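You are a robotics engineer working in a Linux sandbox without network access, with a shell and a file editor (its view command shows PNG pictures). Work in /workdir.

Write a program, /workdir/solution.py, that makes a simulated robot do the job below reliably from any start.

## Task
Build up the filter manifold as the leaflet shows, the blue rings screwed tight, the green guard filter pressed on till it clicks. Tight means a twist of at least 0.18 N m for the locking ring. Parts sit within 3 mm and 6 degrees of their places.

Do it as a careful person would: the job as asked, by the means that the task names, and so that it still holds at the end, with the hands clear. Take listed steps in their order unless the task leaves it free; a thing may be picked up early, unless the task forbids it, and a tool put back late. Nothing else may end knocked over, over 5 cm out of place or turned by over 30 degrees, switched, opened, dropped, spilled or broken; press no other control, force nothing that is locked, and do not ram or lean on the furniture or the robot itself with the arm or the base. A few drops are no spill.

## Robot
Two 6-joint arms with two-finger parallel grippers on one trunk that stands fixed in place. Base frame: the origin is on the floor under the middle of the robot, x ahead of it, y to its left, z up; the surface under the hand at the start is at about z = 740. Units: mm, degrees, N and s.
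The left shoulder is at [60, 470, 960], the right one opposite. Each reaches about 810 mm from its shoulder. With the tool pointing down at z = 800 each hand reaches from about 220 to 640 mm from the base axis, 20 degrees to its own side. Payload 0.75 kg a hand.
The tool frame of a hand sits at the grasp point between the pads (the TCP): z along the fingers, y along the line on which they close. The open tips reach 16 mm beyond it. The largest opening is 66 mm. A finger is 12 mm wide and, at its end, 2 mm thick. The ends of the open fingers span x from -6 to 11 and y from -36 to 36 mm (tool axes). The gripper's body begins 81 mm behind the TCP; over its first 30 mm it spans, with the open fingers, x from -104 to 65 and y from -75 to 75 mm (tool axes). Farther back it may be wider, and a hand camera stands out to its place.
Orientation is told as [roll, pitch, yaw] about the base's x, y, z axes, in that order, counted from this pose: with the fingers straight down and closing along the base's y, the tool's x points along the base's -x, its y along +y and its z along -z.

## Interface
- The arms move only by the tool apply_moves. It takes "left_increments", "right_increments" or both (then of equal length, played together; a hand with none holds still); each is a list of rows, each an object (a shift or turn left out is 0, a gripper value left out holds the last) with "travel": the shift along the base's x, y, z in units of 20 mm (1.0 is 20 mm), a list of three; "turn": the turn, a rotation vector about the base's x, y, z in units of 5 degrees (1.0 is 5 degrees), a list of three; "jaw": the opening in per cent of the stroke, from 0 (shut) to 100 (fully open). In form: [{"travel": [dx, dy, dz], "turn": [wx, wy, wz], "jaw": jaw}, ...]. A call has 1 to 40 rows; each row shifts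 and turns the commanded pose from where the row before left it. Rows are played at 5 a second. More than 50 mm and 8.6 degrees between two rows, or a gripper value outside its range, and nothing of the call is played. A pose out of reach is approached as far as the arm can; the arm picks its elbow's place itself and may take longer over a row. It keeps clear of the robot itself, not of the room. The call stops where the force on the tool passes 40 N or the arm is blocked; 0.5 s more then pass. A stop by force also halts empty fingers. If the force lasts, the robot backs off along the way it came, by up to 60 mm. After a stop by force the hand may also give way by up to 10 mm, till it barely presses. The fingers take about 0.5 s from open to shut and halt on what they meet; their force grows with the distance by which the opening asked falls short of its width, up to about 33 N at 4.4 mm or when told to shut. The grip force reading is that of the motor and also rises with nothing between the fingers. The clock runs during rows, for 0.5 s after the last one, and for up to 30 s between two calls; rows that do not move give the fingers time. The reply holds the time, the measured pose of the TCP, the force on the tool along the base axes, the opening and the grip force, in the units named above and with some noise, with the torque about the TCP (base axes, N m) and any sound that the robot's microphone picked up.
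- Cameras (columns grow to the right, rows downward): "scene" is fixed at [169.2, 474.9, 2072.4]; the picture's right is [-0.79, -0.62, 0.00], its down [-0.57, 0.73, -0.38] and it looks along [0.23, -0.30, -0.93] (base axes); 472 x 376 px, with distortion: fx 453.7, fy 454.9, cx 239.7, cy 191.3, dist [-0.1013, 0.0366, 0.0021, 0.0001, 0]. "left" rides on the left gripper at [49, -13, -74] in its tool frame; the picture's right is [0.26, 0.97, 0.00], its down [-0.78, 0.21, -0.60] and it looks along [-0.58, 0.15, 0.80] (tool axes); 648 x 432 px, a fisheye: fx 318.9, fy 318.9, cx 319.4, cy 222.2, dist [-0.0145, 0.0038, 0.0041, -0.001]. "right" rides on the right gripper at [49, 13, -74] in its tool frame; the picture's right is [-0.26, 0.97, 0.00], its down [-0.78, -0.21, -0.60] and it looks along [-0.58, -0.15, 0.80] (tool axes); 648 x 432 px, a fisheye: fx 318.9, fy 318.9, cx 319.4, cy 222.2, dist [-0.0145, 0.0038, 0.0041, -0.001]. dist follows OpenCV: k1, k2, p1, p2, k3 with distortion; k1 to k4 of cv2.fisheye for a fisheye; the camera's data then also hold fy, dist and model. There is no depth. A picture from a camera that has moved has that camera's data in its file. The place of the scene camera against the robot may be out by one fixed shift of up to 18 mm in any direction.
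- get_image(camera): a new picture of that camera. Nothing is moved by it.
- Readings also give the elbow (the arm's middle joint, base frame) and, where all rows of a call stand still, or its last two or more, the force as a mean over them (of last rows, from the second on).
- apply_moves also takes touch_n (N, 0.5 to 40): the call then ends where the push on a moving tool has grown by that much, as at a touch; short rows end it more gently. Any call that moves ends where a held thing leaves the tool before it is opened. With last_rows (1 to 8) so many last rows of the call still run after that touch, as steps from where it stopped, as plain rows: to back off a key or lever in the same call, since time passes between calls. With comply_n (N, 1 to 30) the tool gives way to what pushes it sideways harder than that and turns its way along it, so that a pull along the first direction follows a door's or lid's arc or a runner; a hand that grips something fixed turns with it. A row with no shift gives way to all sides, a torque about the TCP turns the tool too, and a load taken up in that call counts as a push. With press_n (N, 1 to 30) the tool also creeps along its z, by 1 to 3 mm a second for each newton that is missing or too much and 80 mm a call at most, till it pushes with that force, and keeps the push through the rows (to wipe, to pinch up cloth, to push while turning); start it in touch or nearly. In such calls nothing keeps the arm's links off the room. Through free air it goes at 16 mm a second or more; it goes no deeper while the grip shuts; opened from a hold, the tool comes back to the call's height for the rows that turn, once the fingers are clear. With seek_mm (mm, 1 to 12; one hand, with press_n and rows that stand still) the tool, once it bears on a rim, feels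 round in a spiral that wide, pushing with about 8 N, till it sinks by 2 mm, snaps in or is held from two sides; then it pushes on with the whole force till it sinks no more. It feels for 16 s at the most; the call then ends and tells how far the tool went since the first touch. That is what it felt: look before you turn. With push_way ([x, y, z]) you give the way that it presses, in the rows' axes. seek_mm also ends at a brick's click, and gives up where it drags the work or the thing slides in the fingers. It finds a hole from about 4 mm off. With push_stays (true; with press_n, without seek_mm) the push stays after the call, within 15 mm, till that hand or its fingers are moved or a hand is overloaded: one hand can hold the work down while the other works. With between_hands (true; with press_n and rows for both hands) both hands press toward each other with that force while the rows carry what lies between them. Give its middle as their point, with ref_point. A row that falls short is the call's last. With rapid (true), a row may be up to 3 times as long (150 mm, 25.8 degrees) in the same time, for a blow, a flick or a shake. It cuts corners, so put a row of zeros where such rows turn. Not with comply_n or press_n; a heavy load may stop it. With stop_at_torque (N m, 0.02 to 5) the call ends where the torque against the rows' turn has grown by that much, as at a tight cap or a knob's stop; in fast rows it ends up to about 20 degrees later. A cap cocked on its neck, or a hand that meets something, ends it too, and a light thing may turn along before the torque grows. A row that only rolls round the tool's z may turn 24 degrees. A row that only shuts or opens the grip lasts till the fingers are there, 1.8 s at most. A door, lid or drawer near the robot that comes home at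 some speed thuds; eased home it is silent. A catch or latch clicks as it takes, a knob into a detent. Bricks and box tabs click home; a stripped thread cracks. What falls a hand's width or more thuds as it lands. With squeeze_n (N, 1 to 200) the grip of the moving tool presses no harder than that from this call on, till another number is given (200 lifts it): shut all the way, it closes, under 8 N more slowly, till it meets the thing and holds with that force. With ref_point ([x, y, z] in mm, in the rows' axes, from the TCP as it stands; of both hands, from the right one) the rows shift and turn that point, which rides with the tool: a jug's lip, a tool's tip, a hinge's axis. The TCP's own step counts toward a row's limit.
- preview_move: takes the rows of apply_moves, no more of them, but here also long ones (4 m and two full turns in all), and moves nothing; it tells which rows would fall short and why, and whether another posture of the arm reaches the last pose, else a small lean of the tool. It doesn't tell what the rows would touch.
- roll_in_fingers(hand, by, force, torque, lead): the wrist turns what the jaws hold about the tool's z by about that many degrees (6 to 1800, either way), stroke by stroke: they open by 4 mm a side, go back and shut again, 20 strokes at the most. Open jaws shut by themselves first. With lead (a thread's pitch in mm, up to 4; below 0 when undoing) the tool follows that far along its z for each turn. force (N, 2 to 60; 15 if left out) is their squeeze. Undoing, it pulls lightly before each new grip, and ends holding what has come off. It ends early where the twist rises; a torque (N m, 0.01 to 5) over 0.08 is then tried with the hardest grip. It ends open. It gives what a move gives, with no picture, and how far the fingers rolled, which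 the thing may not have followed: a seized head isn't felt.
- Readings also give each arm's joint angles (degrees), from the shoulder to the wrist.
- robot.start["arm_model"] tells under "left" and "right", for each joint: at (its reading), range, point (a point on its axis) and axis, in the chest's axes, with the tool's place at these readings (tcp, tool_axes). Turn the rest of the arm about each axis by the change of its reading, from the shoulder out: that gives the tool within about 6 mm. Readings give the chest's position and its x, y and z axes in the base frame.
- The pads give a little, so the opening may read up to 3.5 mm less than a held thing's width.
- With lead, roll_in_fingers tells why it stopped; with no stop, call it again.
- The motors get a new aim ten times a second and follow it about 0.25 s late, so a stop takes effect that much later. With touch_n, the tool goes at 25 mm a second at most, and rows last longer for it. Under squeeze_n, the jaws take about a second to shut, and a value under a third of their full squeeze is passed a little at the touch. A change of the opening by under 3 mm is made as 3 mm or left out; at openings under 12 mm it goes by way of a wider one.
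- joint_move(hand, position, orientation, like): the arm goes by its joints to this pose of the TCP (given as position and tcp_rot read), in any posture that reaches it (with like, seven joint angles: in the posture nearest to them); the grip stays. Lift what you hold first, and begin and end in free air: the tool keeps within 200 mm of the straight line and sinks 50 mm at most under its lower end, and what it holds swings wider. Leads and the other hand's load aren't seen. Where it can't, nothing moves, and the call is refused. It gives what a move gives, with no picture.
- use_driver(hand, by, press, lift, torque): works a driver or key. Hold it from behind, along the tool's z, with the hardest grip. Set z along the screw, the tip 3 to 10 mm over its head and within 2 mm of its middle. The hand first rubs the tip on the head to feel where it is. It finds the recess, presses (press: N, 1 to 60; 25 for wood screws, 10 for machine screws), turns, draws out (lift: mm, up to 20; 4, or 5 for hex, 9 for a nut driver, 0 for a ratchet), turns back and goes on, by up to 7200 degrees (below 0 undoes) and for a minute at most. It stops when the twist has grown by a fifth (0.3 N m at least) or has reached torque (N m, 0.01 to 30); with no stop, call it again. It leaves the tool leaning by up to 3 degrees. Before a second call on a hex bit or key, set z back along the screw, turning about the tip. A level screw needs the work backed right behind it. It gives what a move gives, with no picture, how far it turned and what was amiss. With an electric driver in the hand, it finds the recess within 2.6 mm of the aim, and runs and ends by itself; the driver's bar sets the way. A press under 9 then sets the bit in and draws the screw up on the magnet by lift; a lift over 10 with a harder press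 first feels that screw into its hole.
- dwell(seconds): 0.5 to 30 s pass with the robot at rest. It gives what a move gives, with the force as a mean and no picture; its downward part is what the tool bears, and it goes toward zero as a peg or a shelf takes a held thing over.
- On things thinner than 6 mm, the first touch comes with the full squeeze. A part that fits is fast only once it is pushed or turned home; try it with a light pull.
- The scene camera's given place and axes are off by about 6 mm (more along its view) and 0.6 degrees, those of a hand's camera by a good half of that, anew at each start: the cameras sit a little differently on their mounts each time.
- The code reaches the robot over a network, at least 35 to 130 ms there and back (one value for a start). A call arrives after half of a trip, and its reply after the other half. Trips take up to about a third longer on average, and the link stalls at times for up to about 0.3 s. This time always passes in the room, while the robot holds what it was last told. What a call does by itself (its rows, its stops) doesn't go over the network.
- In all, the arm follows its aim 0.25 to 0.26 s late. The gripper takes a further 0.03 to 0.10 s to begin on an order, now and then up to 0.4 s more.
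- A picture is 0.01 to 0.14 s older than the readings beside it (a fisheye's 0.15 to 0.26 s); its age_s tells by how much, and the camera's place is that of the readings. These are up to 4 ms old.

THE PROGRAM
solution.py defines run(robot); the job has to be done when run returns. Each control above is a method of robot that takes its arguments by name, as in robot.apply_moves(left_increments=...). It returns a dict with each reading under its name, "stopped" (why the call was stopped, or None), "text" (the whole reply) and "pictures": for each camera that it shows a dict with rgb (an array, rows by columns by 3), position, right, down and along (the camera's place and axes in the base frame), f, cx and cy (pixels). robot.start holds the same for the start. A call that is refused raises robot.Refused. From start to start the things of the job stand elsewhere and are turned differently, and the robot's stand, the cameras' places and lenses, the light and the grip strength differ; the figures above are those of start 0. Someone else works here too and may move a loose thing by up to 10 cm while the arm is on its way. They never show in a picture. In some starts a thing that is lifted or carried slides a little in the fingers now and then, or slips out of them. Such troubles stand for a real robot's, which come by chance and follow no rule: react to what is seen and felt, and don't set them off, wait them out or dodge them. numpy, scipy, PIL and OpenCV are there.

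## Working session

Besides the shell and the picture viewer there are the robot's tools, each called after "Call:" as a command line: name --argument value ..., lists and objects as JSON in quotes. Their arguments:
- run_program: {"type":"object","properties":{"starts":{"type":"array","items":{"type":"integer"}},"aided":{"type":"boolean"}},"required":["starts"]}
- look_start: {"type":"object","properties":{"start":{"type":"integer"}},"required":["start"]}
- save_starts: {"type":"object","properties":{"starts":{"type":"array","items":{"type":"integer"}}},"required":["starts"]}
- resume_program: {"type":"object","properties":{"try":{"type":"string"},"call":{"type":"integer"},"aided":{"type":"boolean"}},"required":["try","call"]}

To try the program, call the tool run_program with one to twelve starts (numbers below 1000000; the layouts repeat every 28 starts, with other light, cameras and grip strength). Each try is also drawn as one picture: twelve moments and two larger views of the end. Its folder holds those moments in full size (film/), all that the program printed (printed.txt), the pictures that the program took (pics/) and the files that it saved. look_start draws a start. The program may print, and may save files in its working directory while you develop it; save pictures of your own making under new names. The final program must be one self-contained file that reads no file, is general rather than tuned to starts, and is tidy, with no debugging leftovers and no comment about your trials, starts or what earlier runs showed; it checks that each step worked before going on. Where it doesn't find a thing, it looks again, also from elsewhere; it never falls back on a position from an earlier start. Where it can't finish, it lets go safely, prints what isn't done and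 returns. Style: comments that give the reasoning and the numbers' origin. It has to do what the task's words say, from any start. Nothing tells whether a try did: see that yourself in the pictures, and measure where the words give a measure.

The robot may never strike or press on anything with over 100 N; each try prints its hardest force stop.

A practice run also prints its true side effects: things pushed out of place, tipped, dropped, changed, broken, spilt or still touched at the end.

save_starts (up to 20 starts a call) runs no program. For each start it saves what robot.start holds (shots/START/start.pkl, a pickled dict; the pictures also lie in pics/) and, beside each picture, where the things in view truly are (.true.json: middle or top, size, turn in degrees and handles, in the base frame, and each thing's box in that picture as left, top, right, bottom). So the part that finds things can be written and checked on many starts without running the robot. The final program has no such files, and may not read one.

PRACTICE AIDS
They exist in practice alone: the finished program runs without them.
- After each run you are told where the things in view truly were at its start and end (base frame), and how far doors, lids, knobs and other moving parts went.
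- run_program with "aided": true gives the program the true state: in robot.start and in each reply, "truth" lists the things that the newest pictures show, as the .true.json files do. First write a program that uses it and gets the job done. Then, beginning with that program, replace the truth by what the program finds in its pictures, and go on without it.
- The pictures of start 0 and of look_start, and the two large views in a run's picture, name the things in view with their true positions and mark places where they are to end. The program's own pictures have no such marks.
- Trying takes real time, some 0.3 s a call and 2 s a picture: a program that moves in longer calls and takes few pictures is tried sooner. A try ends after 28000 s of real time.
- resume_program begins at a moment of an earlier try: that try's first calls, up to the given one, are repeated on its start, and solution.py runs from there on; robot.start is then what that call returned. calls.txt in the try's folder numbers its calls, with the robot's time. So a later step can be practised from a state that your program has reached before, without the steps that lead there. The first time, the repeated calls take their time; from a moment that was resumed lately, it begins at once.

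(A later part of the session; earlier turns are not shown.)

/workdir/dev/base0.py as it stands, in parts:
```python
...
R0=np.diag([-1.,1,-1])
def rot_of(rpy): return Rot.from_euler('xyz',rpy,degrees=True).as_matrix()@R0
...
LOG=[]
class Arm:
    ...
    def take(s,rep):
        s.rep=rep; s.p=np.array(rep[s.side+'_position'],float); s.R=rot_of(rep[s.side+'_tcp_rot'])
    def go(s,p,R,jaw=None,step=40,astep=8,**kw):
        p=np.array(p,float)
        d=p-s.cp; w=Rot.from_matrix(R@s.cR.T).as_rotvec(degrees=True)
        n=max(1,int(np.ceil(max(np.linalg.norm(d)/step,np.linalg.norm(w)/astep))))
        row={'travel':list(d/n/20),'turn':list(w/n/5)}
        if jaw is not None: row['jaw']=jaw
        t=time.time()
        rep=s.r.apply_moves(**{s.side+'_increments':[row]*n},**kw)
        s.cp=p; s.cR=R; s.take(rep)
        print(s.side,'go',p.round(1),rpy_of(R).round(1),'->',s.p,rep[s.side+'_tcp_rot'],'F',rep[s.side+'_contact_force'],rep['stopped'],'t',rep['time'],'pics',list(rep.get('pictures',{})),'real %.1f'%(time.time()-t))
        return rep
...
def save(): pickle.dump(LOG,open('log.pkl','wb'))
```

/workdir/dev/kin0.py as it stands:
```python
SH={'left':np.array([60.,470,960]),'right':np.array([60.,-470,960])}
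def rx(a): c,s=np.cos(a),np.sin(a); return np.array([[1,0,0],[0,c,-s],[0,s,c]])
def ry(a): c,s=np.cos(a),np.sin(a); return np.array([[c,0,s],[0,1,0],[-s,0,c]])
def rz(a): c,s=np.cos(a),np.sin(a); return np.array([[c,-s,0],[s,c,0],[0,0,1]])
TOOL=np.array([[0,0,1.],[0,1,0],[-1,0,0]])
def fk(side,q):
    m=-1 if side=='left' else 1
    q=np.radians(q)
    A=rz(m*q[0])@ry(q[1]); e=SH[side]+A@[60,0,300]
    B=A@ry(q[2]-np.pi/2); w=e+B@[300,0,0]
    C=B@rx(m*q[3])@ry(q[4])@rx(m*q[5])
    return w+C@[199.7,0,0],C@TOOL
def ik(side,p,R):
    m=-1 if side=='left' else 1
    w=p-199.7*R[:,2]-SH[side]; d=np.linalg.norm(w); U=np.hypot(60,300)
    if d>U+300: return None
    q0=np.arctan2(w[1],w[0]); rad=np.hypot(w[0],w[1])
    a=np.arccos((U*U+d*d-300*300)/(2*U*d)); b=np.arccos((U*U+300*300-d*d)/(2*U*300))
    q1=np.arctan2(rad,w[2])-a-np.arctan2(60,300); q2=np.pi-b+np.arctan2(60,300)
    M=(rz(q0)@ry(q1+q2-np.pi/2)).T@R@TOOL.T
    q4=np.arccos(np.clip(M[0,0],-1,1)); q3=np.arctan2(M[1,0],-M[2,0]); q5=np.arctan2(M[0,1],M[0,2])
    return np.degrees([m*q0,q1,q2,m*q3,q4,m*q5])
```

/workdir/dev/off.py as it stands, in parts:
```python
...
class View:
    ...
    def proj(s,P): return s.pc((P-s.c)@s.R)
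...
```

View /tmp/a.png

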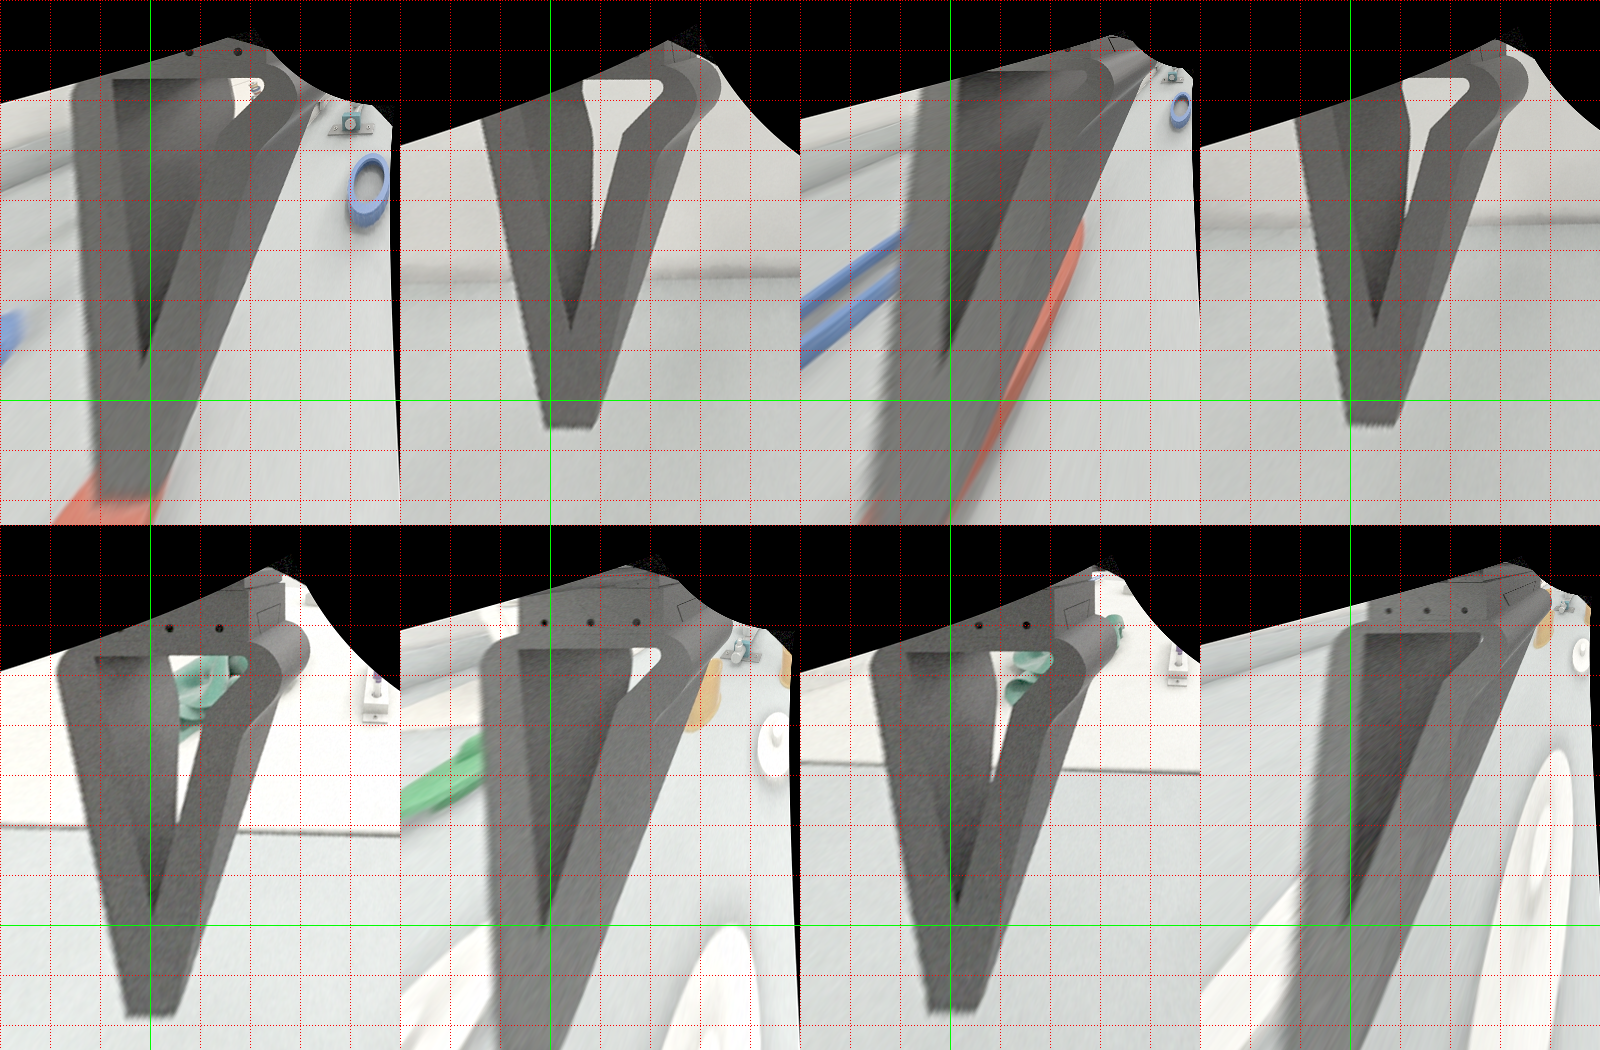

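```bash
cd /workdir; cat > dev/fing.py <<'E'
exec(open('/workdir/dev/off.py').read())
from scipy.optimize import least_squares
L=pickle.load(open('runs/008_start0/log.pkl','rb'))
data=[]  # group, side, width, view
def mount(s):
    m=-1 if s=='left' else 1
    M=np.array([[-m*.2565,.9665,0],[-.7755,-m*.2058,-.597],[-.577,-m*.1531,.802]]).T; u,_,vt=np.linalg.svd(M)
    return np.array([48.6,m*12.6,-73.9]),u@vt
for s,t,rep,r in L:
    if t=='jaw': data.append(((0,s),s,rep[s+'_gripper_width'],View(list(r['pictures'].values())[0])))
nom={'left':[],'right':[]}
for k in range(28):
    st=pickle.load(open(f'shots/{k}/start.pkl','rb'))
    for s in ('left','right'):
        v=View(st['pictures'][s]); p=np.array(st[s+'_position']); R=rot_of(st[s+'_tcp_rot']); nom[s].append(np.r_[(v.c-p)@R,(R.T@v.R).T.ravel()])
        if k: data.append(((k,s),s,66.,v))
for s in nom: print(s,np.mean(nom[s],0).round(4),np.std(nom[s],0).round(3))
groups=sorted({d[0] for d in data}); M={g:np.zeros(6) for g in groups}
# shape: tip x0,x2,z,y0,t ; base(z=-40) x1,y1,x3,y3
S=np.array([-4.,5,15,0,2,-15,0,20,15])
def segs(S,s,w):
    m=-1 if s=='left' else 1; out=[]
    x0,x2,z,y0,t,x1,y1,x3,y3=S
    for sg in (-1,1):
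        near=sg==m
        def V(x,y,z): return np.array([x,sg*(w/2+y),z])
        f=lambda a,b,n,lo=.05,hi=.95:[a+(b-a)*u for u in np.linspace(lo,hi,n)]
        E=[(V(x2,t,z),V(x3,y3,-40),12,.03,.6)]
        if w>=33 or (not near and w>=10): E+=[(V(x0,y0,z),V(x1,y1,-40),12,.04,.8)]
        if w>=46 or (not near and w>=10): E+=[(V(x0,y0,z),V(x2,y0,z),4,.25,.75)]
        for a,b,n,lo,hi in E:
            for p in f(a,b,n,lo,hi): out.append(np.r_[p,b-a,V(3,1,-15)])
    return np.array(out)
def cam(v,s,m):
    c,R=mount(s); v.c=c+m[:3]; v.R=Rot.from_rotvec(m[3:]).as_matrix()@R
for Lr in (30,30,20,20,12,8,5,3,3,3):
    meas=[]
    for g,s,w,v in data:
        cam(v,s,M[g]); A=segs(S,s,w); u=v.proj(A[:,:3]); t=v.proj(A[:,:3]+A[:,3:6]*.01)-u; n=np.c_[-t[:,1],t[:,0]]; n/=np.linalg.norm(n,axis=1)[:,None]
        n*=np.sign(((u-v.proj(A[:,6:]))*n).sum(1))[:,None]
        ss=np.arange(-Lr-1,Lr+1.01,.5); q=(u[:,None]+n[:,None]*ss[None,:,None]).astype(np.float32)
        pf=cv2.remap(v.img.max(2),q[...,0],q[...,1],cv2.INTER_CUBIC); gq=pf[:,2:]-pf[:,:-2]; ss=ss[1:-1]
        ins=np.concatenate([pf[:,:1]]*4+[pf[:,:-6]],1)
        k=(gq*(ins<100))[:,1:-1].argmax(1)+1; a=np.arange(len(k)); g0,g1,g2=gq[a,k-1],gq[a,k],gq[a,k+1]
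        d=ss[k]+np.clip(.25*(g2-g0)/np.maximum(2*g1-g0-g2,1e-3),-.5,.5); meas.append((u+n*d[:,None],n,(g1>10)*1.))
    def res(i,S,m):
        g,s,w,v=data[i]; cam(v,s,m); u,n,wt=meas[i]; return ((v.proj(segs(S,s,w)[:,:3])-u)*n).sum(1)*wt
    N=9+6*len(groups); H=np.zeros((N,N)); b=np.zeros(N); al=[]
    for i,(g,s,w,v) in enumerate(data):
        x=np.r_[S,M[g]]; r=res(i,S,M[g]); J=np.stack([(res(i,(x+e)[:9],(x+e)[9:])-r)/1e-4 for e in np.eye(15)*1e-4],1)
        wt=1/(1+(r/(Lr/2.5))**2)**2/.3**2; ix=np.r_[np.arange(9),9+6*groups.index(g)+np.arange(6)]; H[np.ix_(ix,ix)]+=J.T@(J*wt[:,None]); b[ix]-=J.T@(wt*r); al.append(r)
    pw=np.tile([1/4]*3+[1/.015**2]*3,len(groups))*(1 if Lr<10 else 30); H[np.arange(9,N),np.arange(9,N)]+=pw; b[9:]-=pw*np.concatenate([M[g] for g in groups]); H[np.arange(9),np.arange(9)]+=.01 if Lr<10 else 30
    x=np.linalg.solve(H,b); S+=x[:9]
    for i,g in enumerate(groups): M[g]+=x[9+6*i:][:6]
    print(Lr,np.median(abs(np.concatenate(al))).round(3),S.round(2))
A=np.array([M[g] for g in groups]); A[:,3:]*=57.3
print(A.mean(0).round(2),A.std(0).round(2)); print(A[:10].round(2)); print(np.sqrt(np.diag(np.linalg.inv(H)))[:27].round(3))
print([round(float(np.sqrt(np.mean(r**2))),2) for r in al])
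E
python3 dev/fing.py
```

```text
left [ 4.86009e+01 -1.28032e+01 -7.39912e+01  2.56000e-01  9.66700e-01
  2.00000e-04 -7.75800e-01  2.05600e-01 -5.96500e-01 -5.76700e-01
  1.52600e-01  8.02600e-01] [0.305 0.303 0.153 0.001 0.    0.001 0.001 0.001 0.001 0.001 0.001 0.001]
right [ 4.83653e+01  1.29229e+01 -7.34075e+01 -2.55800e-01  9.66700e-01
  4.00000e-04 -7.75900e-01 -2.05100e-01 -5.96600e-01 -5.76700e-01
 -1.52900e-01  8.02500e-01] [0.534 0.674 0.328 0.001 0.    0.001 0.001 0.001 0.001 0.001 0.001 0.001]
30 6.996 [ -2.37   7.68  15.87   0.18   2.14 -18.59   3.45  20.89  19.84]
30 0.45 [ -1.77   8.2   16.39   0.03   1.49 -20.27   4.66  20.47  22.97]
20 0.177 [ -1.69   8.29  16.32  -0.04   1.38 -20.7    4.91  20.14  24.11]
20 0.147 [ -1.73   8.27  16.38  -0.03   1.32 -20.84   4.96  20.03  24.43]
12 0.145 [ -1.71   8.26  16.29  -0.06   1.41 -20.89   4.98  19.96  24.56]
8 0.138 [ -1.63   8.28  15.99  -0.12   1.44 -21.54   5.33  19.74  25.17]
5 0.11 [ -1.67   8.21  16.06  -0.1    1.64 -21.65   5.39  19.65  25.44]
3 0.104 [ -1.72   8.09  16.08  -0.09   1.91 -21.82   5.47  19.5   25.87]
3 0.1 [ -1.71   8.06  16.08  -0.09   2.05 -21.93   5.52  19.4   26.2 ]
3 0.098 [ -1.71   8.07  16.09  -0.09   2.03 -21.94   5.53  19.38  26.25]
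[ 0.   -0.15 -0.   -0.06 -0.02  0.01] [3.16 2.04 3.53 0.25 0.22 0.19]
[[ 1.64 -2.73  6.61 -0.19  0.1   0.12]
 [ 4.05  1.42 -4.89  0.04  0.11  0.17]
 [-1.37  1.   -0.99 -0.13  0.46 -0.04]
 [ 2.85 -1.01 -7.94  0.05 -0.19  0.05]
 [-0.57 -0.23  0.95 -0.18 -0.01  0.22]
 [-0.96 -4.06  2.59  0.13  0.37  0.26]
 [-7.03  1.06  7.41  0.01 -0.45  0.06]
 [-2.36  2.04 -3.93  0.05 -0.42 -0.02]
 [-1.45 -0.15  4.29 -0.1   0.01  0.19]
 [-3.81  0.52  1.05  0.4  -0.38 -0.2 ]]
[0.32  0.319 0.292 0.025 0.066 0.295 0.051 0.286 0.181 0.271 0.07  0.273
 0.001 0.002 0.    0.273 0.082 0.275 0.001 0.002 0.001 0.286 0.185 0.289
 0.002 0.002 0.001]
[0.15, 0.5, 0.14, 0.51, 0.12, 0.21, 2.73, 0.15, 0.15, 0.2, 0.15, 0.17, 0.2, 0.25, 2.03, 0.19, 0.11, 0.16, 0.14, 0.49, 0.2, 0.15, 0.5, 0.78, 0.45, 0.29, 0.15, 0.12, 0.13, 0.49, 0.49, 0.18, 0.29, 0.15, 0.12, 0.66, 0.16, 0.38, 0.14, 0.17, 0.16, 0.13, 0.17, 0.13, 0.15, 0.17, 0.2, 0.22, 0.51, 0.49, 0.22, 0.39, 0.23, 0.17, 0.49, 0.15, 0.19, 0.14, 0.15, 0.29, 0.18, 0.19, 0.49, 0.15, 0.32, 0.14, 0.14, 0.1, 0.15, 0.15]
```

```bash
cd /workdir
sed -n '/^def run/,$p' runs/007_start0/solution.py; cat > /tmp/m.py <<'E'
exec(open('/workdir/dev/base0.py').read()); exec(open('/workdir/dev/kin0.py').read())
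np.set_printoptions(precision=2,suppress=True,linewidth=200)
L=pickle.load(open('runs/007_start0/log.pkl','rb'))
pq=None
for s,tag,rep,cp,cR in L[:75]:
    qc=ik(s,cp,cR); q=ik(s,np.array(rep[s+'_position']),rot_of(rep[s+'_tcp_rot']))
    if pq is not None: print(tag,'dc',qc-pc,'dq',q-pq,'lag',qc-q)
    pq,pc=q,qc
E
python3 /tmp/m.py
```

```text
def run(robot):
    L=Arm(robot,'left'); Rr=Arm(robot,'right'); rng=np.random.default_rng(0)
    def rec(A,tag): LOG.append((A.side,tag,A.rep,A.cp.copy(),A.cR.copy()))
    def walk(A,p,az,tilt):
        A.go(p,pose(az,tilt)); rec(A,'far'); q0=ik(A.side,A.cp,A.cR); q=q0.copy(); v=rng.choice([-1,1],6)*1.
        for k in range(30):
            v*=np.where(rng.random(6)<.18,-1,1); v=np.where(abs(q-q0)>2.5,np.sign(q0-q),v)
            q=q+v*rng.uniform(.1,.5,6); A.go(*fk(A.side,q)); rec(A,'walk')
    for v in [([300,300,900],-30,0),([450,250,900],-30,0),([480,60,900],-45,30)]: walk(L,*v)
    L.go([450,480,900],pose(0,0),jaw=0); rec(L,'far')
    L.go([450,480,790],pose(0,0)); rec(L,'far')
    for z in list(range(780,735,-3))+list(range(738,790,4)): L.go([450,480,z],pose(0,0)); rec(L,'press')
    L.go([430,500,790],pose(0,30)); rec(L,'far')
    for z in list(range(780,730,-3))+list(range(735,790,4)): L.go([430,500,z],pose(0,30)); rec(L,'press2')
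    L.go([300,420,1000],pose(0,0))
    for v in [([300,-300,900],30,0),([450,-60,900],45,25)]: walk(Rr,*v)
    save()
walk dc [-0.47  0.43  0.1  -0.44 -0.11 -0.39] dq [-0.6   0.05  0.03  0.11 -0.08 -0.66] lag [ 0.89  0.4   0.4  -1.19 -0.85  1.27]
walk dc [ 0.15  0.37  0.36 -0.35 -0.25  0.5 ] dq [ 0.43 -0.07  0.69 -0.83 -0.68  0.98] lag [ 0.61  0.83  0.07 -0.71 -0.42  0.79]
walk dc [ 0.39  0.31  0.22 -0.29 -0.46 -0.47] dq [ 0.14  0.15  0.08 -0.13 -0.32 -0.69] lag [ 0.86  1.    0.22 -0.87 -0.56  1.01]
walk dc [ 0.46  0.19  0.35 -0.13 -0.43 -0.41] dq [ 0.81  0.16  0.39 -0.23 -0.34 -0.16] lag [ 0.5   1.03  0.17 -0.77 -0.65  0.76]
walk dc [ 0.42  0.19 -0.12 -0.26  0.18 -0.14] dq [ 0.64  0.22  0.   -0.35  0.    0.13] lag [ 0.28  1.    0.05 -0.69 -0.48  0.49]
walk dc [ 0.14  0.35 -0.47 -0.28  0.48 -0.3 ] dq [ 0.11  0.23 -0.03 -0.32  0.41 -0.22] lag [ 0.31  1.13 -0.39 -0.65 -0.41  0.4 ]
walk dc [ 0.3   0.31 -0.41 -0.27  0.39 -0.38] dq [-0.04  0.18 -0.31  0.11  0.3  -1.  ] lag [ 0.65  1.26 -0.5  -1.02 -0.32  1.02]
walk dc [ 0.45 -0.49 -0.48 -0.16  0.49  0.46] dq [ 0.55 -0.01 -0.47 -0.46  0.41  0.59] lag [ 0.54  0.78 -0.52 -0.71 -0.23  0.88]
walk dc [ 0.32 -0.28 -0.47 -0.12  0.39  0.35] dq [ 0.37  0.05 -0.67 -0.1   0.64  0.31] lag [ 0.49  0.45 -0.31 -0.73 -0.48  0.92]
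walk dc [-0.13 -0.44  0.13 -0.24  0.27  0.49] dq [-0.15  0.02 -0.1   0.01  0.17  0.14] lag [ 0.51 -0.01 -0.09 -0.98 -0.38  1.26]
walk dc [-0.22 -0.33  0.32  0.42  0.32 -0.22] dq [-0.   -0.05  0.04 -0.2   0.32  0.39] lag [ 0.29 -0.3   0.19 -0.36 -0.38  0.65]
walk dc [-0.34 -0.44  0.16  0.26  0.46 -0.12] dq [-0.48 -0.65  0.07  0.44  0.15 -0.31] lag [ 0.43 -0.09  0.28 -0.54 -0.07  0.85]
walk dc [-0.36 -0.21  0.38 -0.48  0.15  0.45] dq [-0.12 -0.3   0.2  -0.31  0.52  0.23] lag [ 0.19 -0.    0.46 -0.7  -0.43  1.06]
walk dc [ 0.22 -0.21  0.45 -0.45  0.3   0.24] dq [-0.05 -0.08  0.34 -0.3   0.27  0.39] lag [ 0.47 -0.13  0.57 -0.86 -0.39  0.91]
walk dc [ 0.48 -0.47  0.4   0.44  0.2   0.16] dq [ 0.18 -0.58  0.41  0.14  0.27  0.1 ] lag [ 0.78 -0.02  0.56 -0.55 -0.47  0.97]
walk dc [ 0.33 -0.18 -0.31  0.31  0.14  0.49] dq [ 0.56 -0.19  0.07  0.28  0.32  0.41] lag [ 0.55 -0.    0.18 -0.52 -0.66  1.05]
walk dc [ 0.18  0.37 -0.18  0.33 -0.34  0.48] dq [ 0.02 -0.07 -0.01  0.49  0.06  0.27] lag [ 0.7   0.44  0.02 -0.68 -1.06  1.26]
walk dc [-0.39  0.14 -0.26 -0.45 -0.29 -0.47] dq [ 0.04  0.06 -0.02 -0.43 -0.71  0.07] lag [ 0.27  0.51 -0.22 -0.7  -0.63  0.73]
walk dc [-0.35  0.3   0.17  0.37  0.23 -0.38] dq [-0.23 -0.03 -0.08  0.14  0.29 -0.1 ] lag [ 0.15  0.84  0.02 -0.47 -0.7   0.44]
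walk dc [-0.42  0.3   0.5  -0.17  0.49 -0.42] dq [-0.48  0.15  0.07  0.02  0.17 -0.4 ] lag [ 0.2   0.99  0.45 -0.66 -0.39  0.42]
walk dc [-0.43  0.25  0.23 -0.5  -0.41  0.29] dq [-0.51  0.02  0.45 -0.44 -0.14  0.12] lag [ 0.28  1.22  0.23 -0.71 -0.66  0.59]
walk dc [-0.23  0.42 -0.19 -0.24 -0.27  0.32] dq [-0.18  0.3  -0.04 -0.11 -0.05 -0.03] lag [ 0.23  1.34  0.08 -0.85 -0.88  0.94]
walk dc [ 0.38  0.43  0.49  0.44 -0.27 -0.49] dq [ 0.02  0.49  0.43  0.36 -0.45 -0.45] lag [ 0.59  1.27  0.14 -0.77 -0.69  0.89]
walk dc [ 0.38  0.22  0.41  0.33 -0.14 -0.26] dq [ 0.6   0.17  0.44  0.03 -0.31  0.09] lag [ 0.37  1.32  0.11 -0.47 -0.52  0.55]
walk dc [-0.47  0.37  0.43  0.46 -0.33  0.12] dq [-0.29  0.26  0.49  0.51 -0.18 -0.26] lag [ 0.19  1.43  0.05 -0.52 -0.67  0.92]
walk dc [-0.24  0.17  0.26  0.4  -0.28  0.34] dq [-0.27  0.25  0.04  0.45 -0.01  0.59] lag [ 0.22  1.34  0.26 -0.57 -0.93  0.67]
walk dc [ 0.29  0.46  0.13  0.38 -0.23  0.17] dq [ 0.23  0.38  0.23  0.05 -0.4   0.31] lag [ 0.28  1.42  0.17 -0.25 -0.76  0.53]
walk dc [ 0.11 -0.17 -0.45  0.42 -0.32  0.19] dq [ 0.05  0.1  -0.04  0.76 -0.01  0.05] lag [ 0.35  1.16 -0.24 -0.59 -1.07  0.67]
walk dc [ 0.13  0.2  -0.33  0.26 -0.5   0.47] dq [ 0.09  0.33 -0.34  0.12 -0.5   0.53] lag [ 0.38  1.03 -0.23 -0.45 -1.07  0.61]
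walk dc [-0.46 -0.24 -0.2  -0.43 -0.33  0.29] dq [-0.34 -0.05 -0.24 -0.06 -0.31  0.19] lag [ 0.27  0.84 -0.19 -0.82 -1.09  0.71]
far dc [ -6.49  23.56 -38.04   0.44  11.03  -7.22] dq [ -6.32  24.27 -38.44   0.16  10.49  -6.51] lag [ 0.1   0.14  0.21 -0.54 -0.55  0.  ]
walk dc [ 0.19 -0.4  -0.36  0.39  0.13 -0.24] dq [ 0.    0.12 -0.5   0.43  0.29 -0.65] lag [ 0.3  -0.38  0.35 -0.58 -0.71  0.42]
walk dc [ 0.44 -0.43  0.26  0.29  0.43  0.37] dq [ 0.42 -0.07  0.1   0.54 -0.03  0.32] lag [ 0.32 -0.74  0.51 -0.83 -0.25  0.47]
walk dc [ 0.4  -0.13  0.27  0.26  0.18 -0.48] dq [ 0.62 -0.02  0.46 -0.01  0.16 -0.17] lag [ 0.1  -0.86  0.32 -0.56 -0.23  0.17]
walk dc [-0.17  0.33  0.48  0.39  0.49 -0.33] dq [-0.03  0.01  0.32  0.51  0.78 -0.29] lag [-0.04 -0.54  0.48 -0.69 -0.52  0.13]
walk dc [-0.31  0.19  0.41  0.17  0.33 -0.31] dq [-0.36 -0.03  0.52  0.19  0.03 -0.43] lag [ 0.01 -0.32  0.37 -0.71 -0.21  0.24]
walk dc [-0.38  0.33 -0.39  0.31  0.29 -0.21] dq [-0.56 -0.01  0.07  0.2   0.06 -0.23] lag [ 0.2   0.03 -0.09 -0.6   0.01  0.26]
walk dc [-0.31  0.44 -0.29  0.29  0.2  -0.16] dq [-0.26 -0.01 -0.05  0.31  0.09 -0.36] lag [ 0.14  0.48 -0.33 -0.62  0.13  0.46]
walk dc [-0.47  0.26 -0.17  0.45  0.46 -0.12] dq [-0.41  0.03 -0.07  0.51  0.65  0.04] lag [ 0.07  0.7  -0.42 -0.69 -0.06  0.3 ]
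walk dc [-0.3   0.43 -0.19 -0.13 -0.32  0.18] dq [-0.24  0.41 -0.1  -0.12  0.1   0.01] lag [ 0.01  0.72 -0.51 -0.7  -0.48  0.46]
walk dc [ 0.24  0.33 -0.31 -0.24 -0.35  0.37] dq [ 0.    0.58 -0.61  0.02 -0.08  0.19] lag [ 0.25  0.48 -0.21 -0.95 -0.76  0.64]
walk dc [ 0.32  0.34 -0.34 -0.25 -0.33  0.49] dq [ 0.19  0.07 -0.13 -0.29 -0.56  0.26] lag [ 0.38  0.75 -0.42 -0.92 -0.52  0.88]
walk dc [ 0.1   0.29  0.17 -0.49 -0.46  0.48] dq [ 0.12  0.41  0.05 -0.61 -0.3   0.82] lag [ 0.36  0.64 -0.3  -0.8  -0.69  0.54]
walk dc [ 0.28  0.41  0.3  -0.17 -0.22  0.33] dq [ 0.12  0.32  0.02 -0.19 -0.55  0.27] lag [ 0.52  0.72 -0.02 -0.78 -0.35  0.6 ]
walk dc [-0.39 -0.29  0.5  -0.41 -0.43  0.2 ] dq [-0.11 -0.01  0.33 -0.22 -0.32 -0.04] lag [ 0.24  0.44  0.15 -0.98 -0.47  0.84]
walk dc [ 0.45 -0.23  0.3  -0.34 -0.39  0.16] dq [ 0.14  0.02  0.83 -0.41 -0.85  0.37] lag [ 0.55  0.2  -0.37 -0.91 -0.    0.63]
walk dc [ 0.22 -0.19  0.36 -0.21 -0.44  0.21] dq [ 0.37 -0.05  0.25 -0.43 -0.3   0.23] lag [ 0.4   0.06 -0.26 -0.68 -0.15  0.61]
walk dc [ 0.15 -0.13  0.31 -0.17  0.42 -0.11] dq [ 0.23  0.    0.43 -0.22  0.06  0.02] lag [ 0.32 -0.08 -0.37 -0.63  0.21  0.48]
walk dc [ 0.47 -0.27  0.25 -0.34  0.37 -0.36] dq [ 0.36 -0.05  0.38 -0.02  0.08 -0.33] lag [ 0.43 -0.29 -0.5  -0.95  0.5   0.45]
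walk dc [-0.13 -0.23  0.47 -0.29  0.46  0.28] dq [-0.01  0.02  0.16 -0.23  0.72 -0.01] lag [ 0.3  -0.54 -0.19 -1.01  0.24  0.75]
walk dc [-0.1  -0.39  0.37 -0.36  0.37  0.33] dq [ 0.   -0.23  0.32 -0.52  0.51  0.4 ] lag [ 0.2  -0.7  -0.13 -0.85  0.1   0.69]
walk dc [ 0.15 -0.27 -0.35 -0.25  0.38  0.19] dq [-0.01  0.02 -0.17 -0.3   0.86  0.3 ] lag [ 0.36 -0.99 -0.31 -0.8  -0.37  0.58]
walk dc [-0.4  -0.17 -0.38 -0.24 -0.47  0.4 ] dq [-0.05 -0.25 -0.08 -0.2  -0.27  0.23] lag [ 0.   -0.9  -0.61 -0.84 -0.57  0.76]
walk dc [-0.31 -0.29  0.19 -0.4  -0.15  0.2 ] dq [-0.43 -0.17 -0.09 -0.42 -0.24  0.23] lag [ 0.12 -1.02 -0.34 -0.82 -0.47  0.73]
walk dc [-0.23 -0.25  0.3  -0.29 -0.43  0.17] dq [-0.16 -0.25 -0.   -0.42 -0.34  0.39] lag [ 0.06 -1.02 -0.04 -0.69 -0.56  0.51]
walk dc [-0.49 -0.13 -0.41  0.29 -0.15  0.25] dq [-0.5  -0.41  0.    0.22 -0.39  0.13] lag [ 0.07 -0.74 -0.45 -0.62 -0.32  0.63]
walk dc [-0.48 -0.11 -0.13  0.11 -0.37  0.19] dq [-0.42 -0.24  0.11  0.21 -0.67  0.22] lag [ 0.01 -0.61 -0.68 -0.72 -0.02  0.6 ]
walk dc [-0.16 -0.13 -0.39  0.44 -0.46  0.3 ] dq [-0.15 -0.01 -0.51  0.22 -0.08  0.46] lag [ 0.   -0.74 -0.57 -0.5  -0.4   0.44]
walk dc [ 0.4  -0.27 -0.49  0.27 -0.43 -0.11] dq [ 0.    0.02 -0.85  0.41 -0.18 -0.05] lag [ 0.4  -1.03 -0.22 -0.63 -0.65  0.39]
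walk dc [ 0.32 -0.34 -0.44  0.29 -0.43 -0.31] dq [ 0.72 -0.23 -0.4   0.18 -0.68 -0.15] lag [ 0.01 -1.14 -0.26 -0.52 -0.4   0.23]
walk dc [ 0.15 -0.35 -0.21  0.25 -0.17  0.4 ] dq [-0.   -0.52 -0.03  0.19 -0.26  0.02] lag [ 0.16 -0.97 -0.44 -0.46 -0.31  0.61]
far dc [ 15.09  10.73  -9.87   1.06 -27.83  -3.45] dq [ 15.04   9.41  -9.31   1.8  -28.07  -3.88] lag [ 0.21  0.35 -1.   -1.2  -0.07  1.04]
walk dc [ 0.27  0.5   0.27 -0.17  0.41  0.21] dq [ 0.07  0.28  0.06  0.04 -0.34 -0.24] lag [ 0.41  0.56 -0.8  -1.41  0.68  1.49]
walk dc [0.15 0.44 0.2  0.2  0.41 0.4 ] dq [0.21 0.59 0.01 0.19 0.81 0.3 ] lag [ 0.35  0.41 -0.6  -1.4   0.28  1.59]
walk dc [ 0.44 -0.23  0.16  0.5   0.47  0.22] dq [ 0.42  0.06 -0.01  0.31  0.34  0.32] lag [ 0.37  0.12 -0.43 -1.21  0.41  1.48]
walk dc [0.34 0.24 0.39 0.34 0.18 0.34] dq [0.48 0.03 0.29 0.08 0.44 1.  ] lag [ 0.22  0.33 -0.33 -0.96  0.15  0.83]
walk dc [-0.2  -0.21 -0.25  0.48 -0.24  0.27] dq [-0.05  0.04 -0.18  0.7   0.23 -0.04] lag [ 0.08  0.09 -0.39 -1.18 -0.32  1.14]
walk dc [-0.25 -0.18 -0.26 -0.28 -0.5   0.44] dq [-0.25 -0.04  0.03 -0.17 -0.69  0.14] lag [ 0.08 -0.05 -0.69 -1.29 -0.13  1.44]
walk dc [-0.23 -0.33 -0.36 -0.17  0.29  0.5 ] dq [-0.26 -0.01 -0.56  0.06  0.23  0.61] lag [ 0.11 -0.37 -0.49 -1.52 -0.07  1.33]
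walk dc [ 0.45 -0.33 -0.27 -0.2   0.43  0.36] dq [ 0.3   0.03 -0.21 -0.55  0.27  0.53] lag [ 0.27 -0.74 -0.56 -1.17  0.09  1.16]
walk dc [ 0.46  0.19  0.11 -0.17  0.41 -0.11] dq [ 0.44 -0.03 -0.03 -0.44  0.27  0.12] lag [ 0.28 -0.52 -0.41 -0.9   0.23  0.93]
walk dc [ 0.28  0.12  0.42 -0.46  0.4  -0.3 ] dq [ 0.06  0.02  0.42  0.08  0.09 -0.71] lag [ 0.5  -0.42 -0.41 -1.44  0.54  1.34]
walk dc [ 0.1  -0.35  0.22 -0.35  0.2  -0.18] dq [ 0.06 -0.01  0.2  -0.23  0.12 -0.12] lag [ 0.54 -0.76 -0.4  -1.56  0.63  1.28]
walk dc [ 0.38 -0.28  0.42 -0.43  0.41 -0.2 ] dq [ 0.67 -0.11  0.18 -0.9   0.84  0.04] lag [ 0.25 -0.94 -0.15 -1.1   0.19  1.03]
```

```bash
cd /workdir; cat > solution.py <<'E'
import time, pickle, json
E
cat dev/base0.py dev/kin0.py >> solution.py; cat >> solution.py <<'E'
def run(robot):
    L=Arm(robot,'left'); np.set_printoptions(precision=2,suppress=True,linewidth=200)
    import builtins; pr=builtins.print
    def step(tag,d,w=(0,0,0),n=1,**kw):
        rep=robot.apply_moves(left_increments=[{'travel':list(np.array(d,float)/20/n),'turn':list(np.array(w,float)/5/n)}]*n,**kw)
        L.cp=L.cp+d; L.cR=Rot.from_rotvec(w,degrees=True).as_matrix()@L.cR; L.take(rep); LOG.append((tag,rep,L.cp.copy(),L.cR.copy()))
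    L.go([450,470,900],R0); 
    step('s',[0,4,0])
    for i in range(30): step('y',[0,.3,0])
    for i in range(10): step('0',[0,0,0])
    for i in range(15): step('y5',[0,1.,0],n=5)
    for i in range(15): step('yt',[0,-1.,0],touch_n=20)
    for i in range(20): step('roll',[0,0,0],[0,0,.15])
    for i in range(25): step('x',[.6,0,0])
    for i in range(25): step('z',[0,0,-1.])
    save()
E
```

```text
(no output)
```

Call:
run_program --starts '[0]'

```text
start 0: the program ran to its end; ended at 123 s after 142 calls; force stops 0; side effects: none; picture: runs/009_start0/film.png
truly, at the start (base frame, mm): rubber bung middle [670.0, 311.0, 754.0], turned 127.0 degrees; filter head middle [770.0, 306.0, 773.0], turned -19.0 degrees; frit disc middle [364.0, 165.0, 757.0], turned -90.0 degrees; filter funnel middle [615.0, -9.0, 771.0], turned 128.0 degrees; funnel lid middle [534.0, -273.0, 752.0], turned -50.0 degrees; rubber bung middle [523.0, 434.0, 754.0], turned -124.0 degrees; filter head middle [528.0, 48.0, 773.0], turned 162.0 degrees; frit disc middle [364.0, 95.0, 757.0], turned -90.0 degrees; filter funnel middle [502.0, -143.0, 771.0], turned 122.0 degrees; funnel lid middle [375.0, -168.0, 752.0], turned -68.0 degrees; rubber bung middle [346.0, 271.0, 754.0], turned -153.0 degrees; filter head middle [596.0, 177.0, 779.0], turned -140.0 degrees; frit disc middle [364.0, 25.0, 757.0], turned -90.0 degrees; filter funnel middle [361.0, -78.0, 771.0], turned 122.0 degrees; funnel lid middle [391.0, -267.0, 752.0], turned -102.0 degrees; locking ring middle [430.0, 322.0, 748.0], turned 24.0 degrees
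truly, at the end (base frame, mm): rubber bung middle [670.0, 311.0, 754.0], turned 127.0 degrees; filter head middle [770.0, 306.0, 773.0], turned -19.0 degrees; frit disc middle [364.0, 165.0, 757.0], turned -90.0 degrees; filter funnel middle [615.0, -9.0, 771.0], turned 128.0 degrees; funnel lid middle [534.0, -273.0, 752.0], turned -50.0 degrees; rubber bung middle [523.0, 434.0, 754.0], turned -124.0 degrees; filter head middle [528.0, 48.0, 773.0], turned 162.0 degrees; frit disc middle [364.0, 95.0, 757.0], turned -90.0 degrees; filter funnel middle [502.0, -143.0, 771.0], turned 122.0 degrees; funnel lid middle [375.0, -168.0, 752.0], turned -68.0 degrees; rubber bung middle [346.0, 271.0, 754.0], turned -153.0 degrees; filter head middle [596.0, 177.0, 779.0], turned -140.0 degrees; frit disc middle [364.0, 25.0, 757.0], turned -90.0 degrees; filter funnel middle [361.0, -78.0, 771.0], turned 122.0 degrees; funnel lid middle [391.0, -267.0, 752.0], turned -102.0 degrees; locking ring middle [430.0, 322.0, 748.0], turned 24.0 degrees
left go [450. 470. 900.] [0. 0. 0.] -> [447.  470.3 908. ] [-0.5, -0.4, 0.2] F [0.8, -0.4, 3.6] None t 2.0 pics [] real 1.5
```

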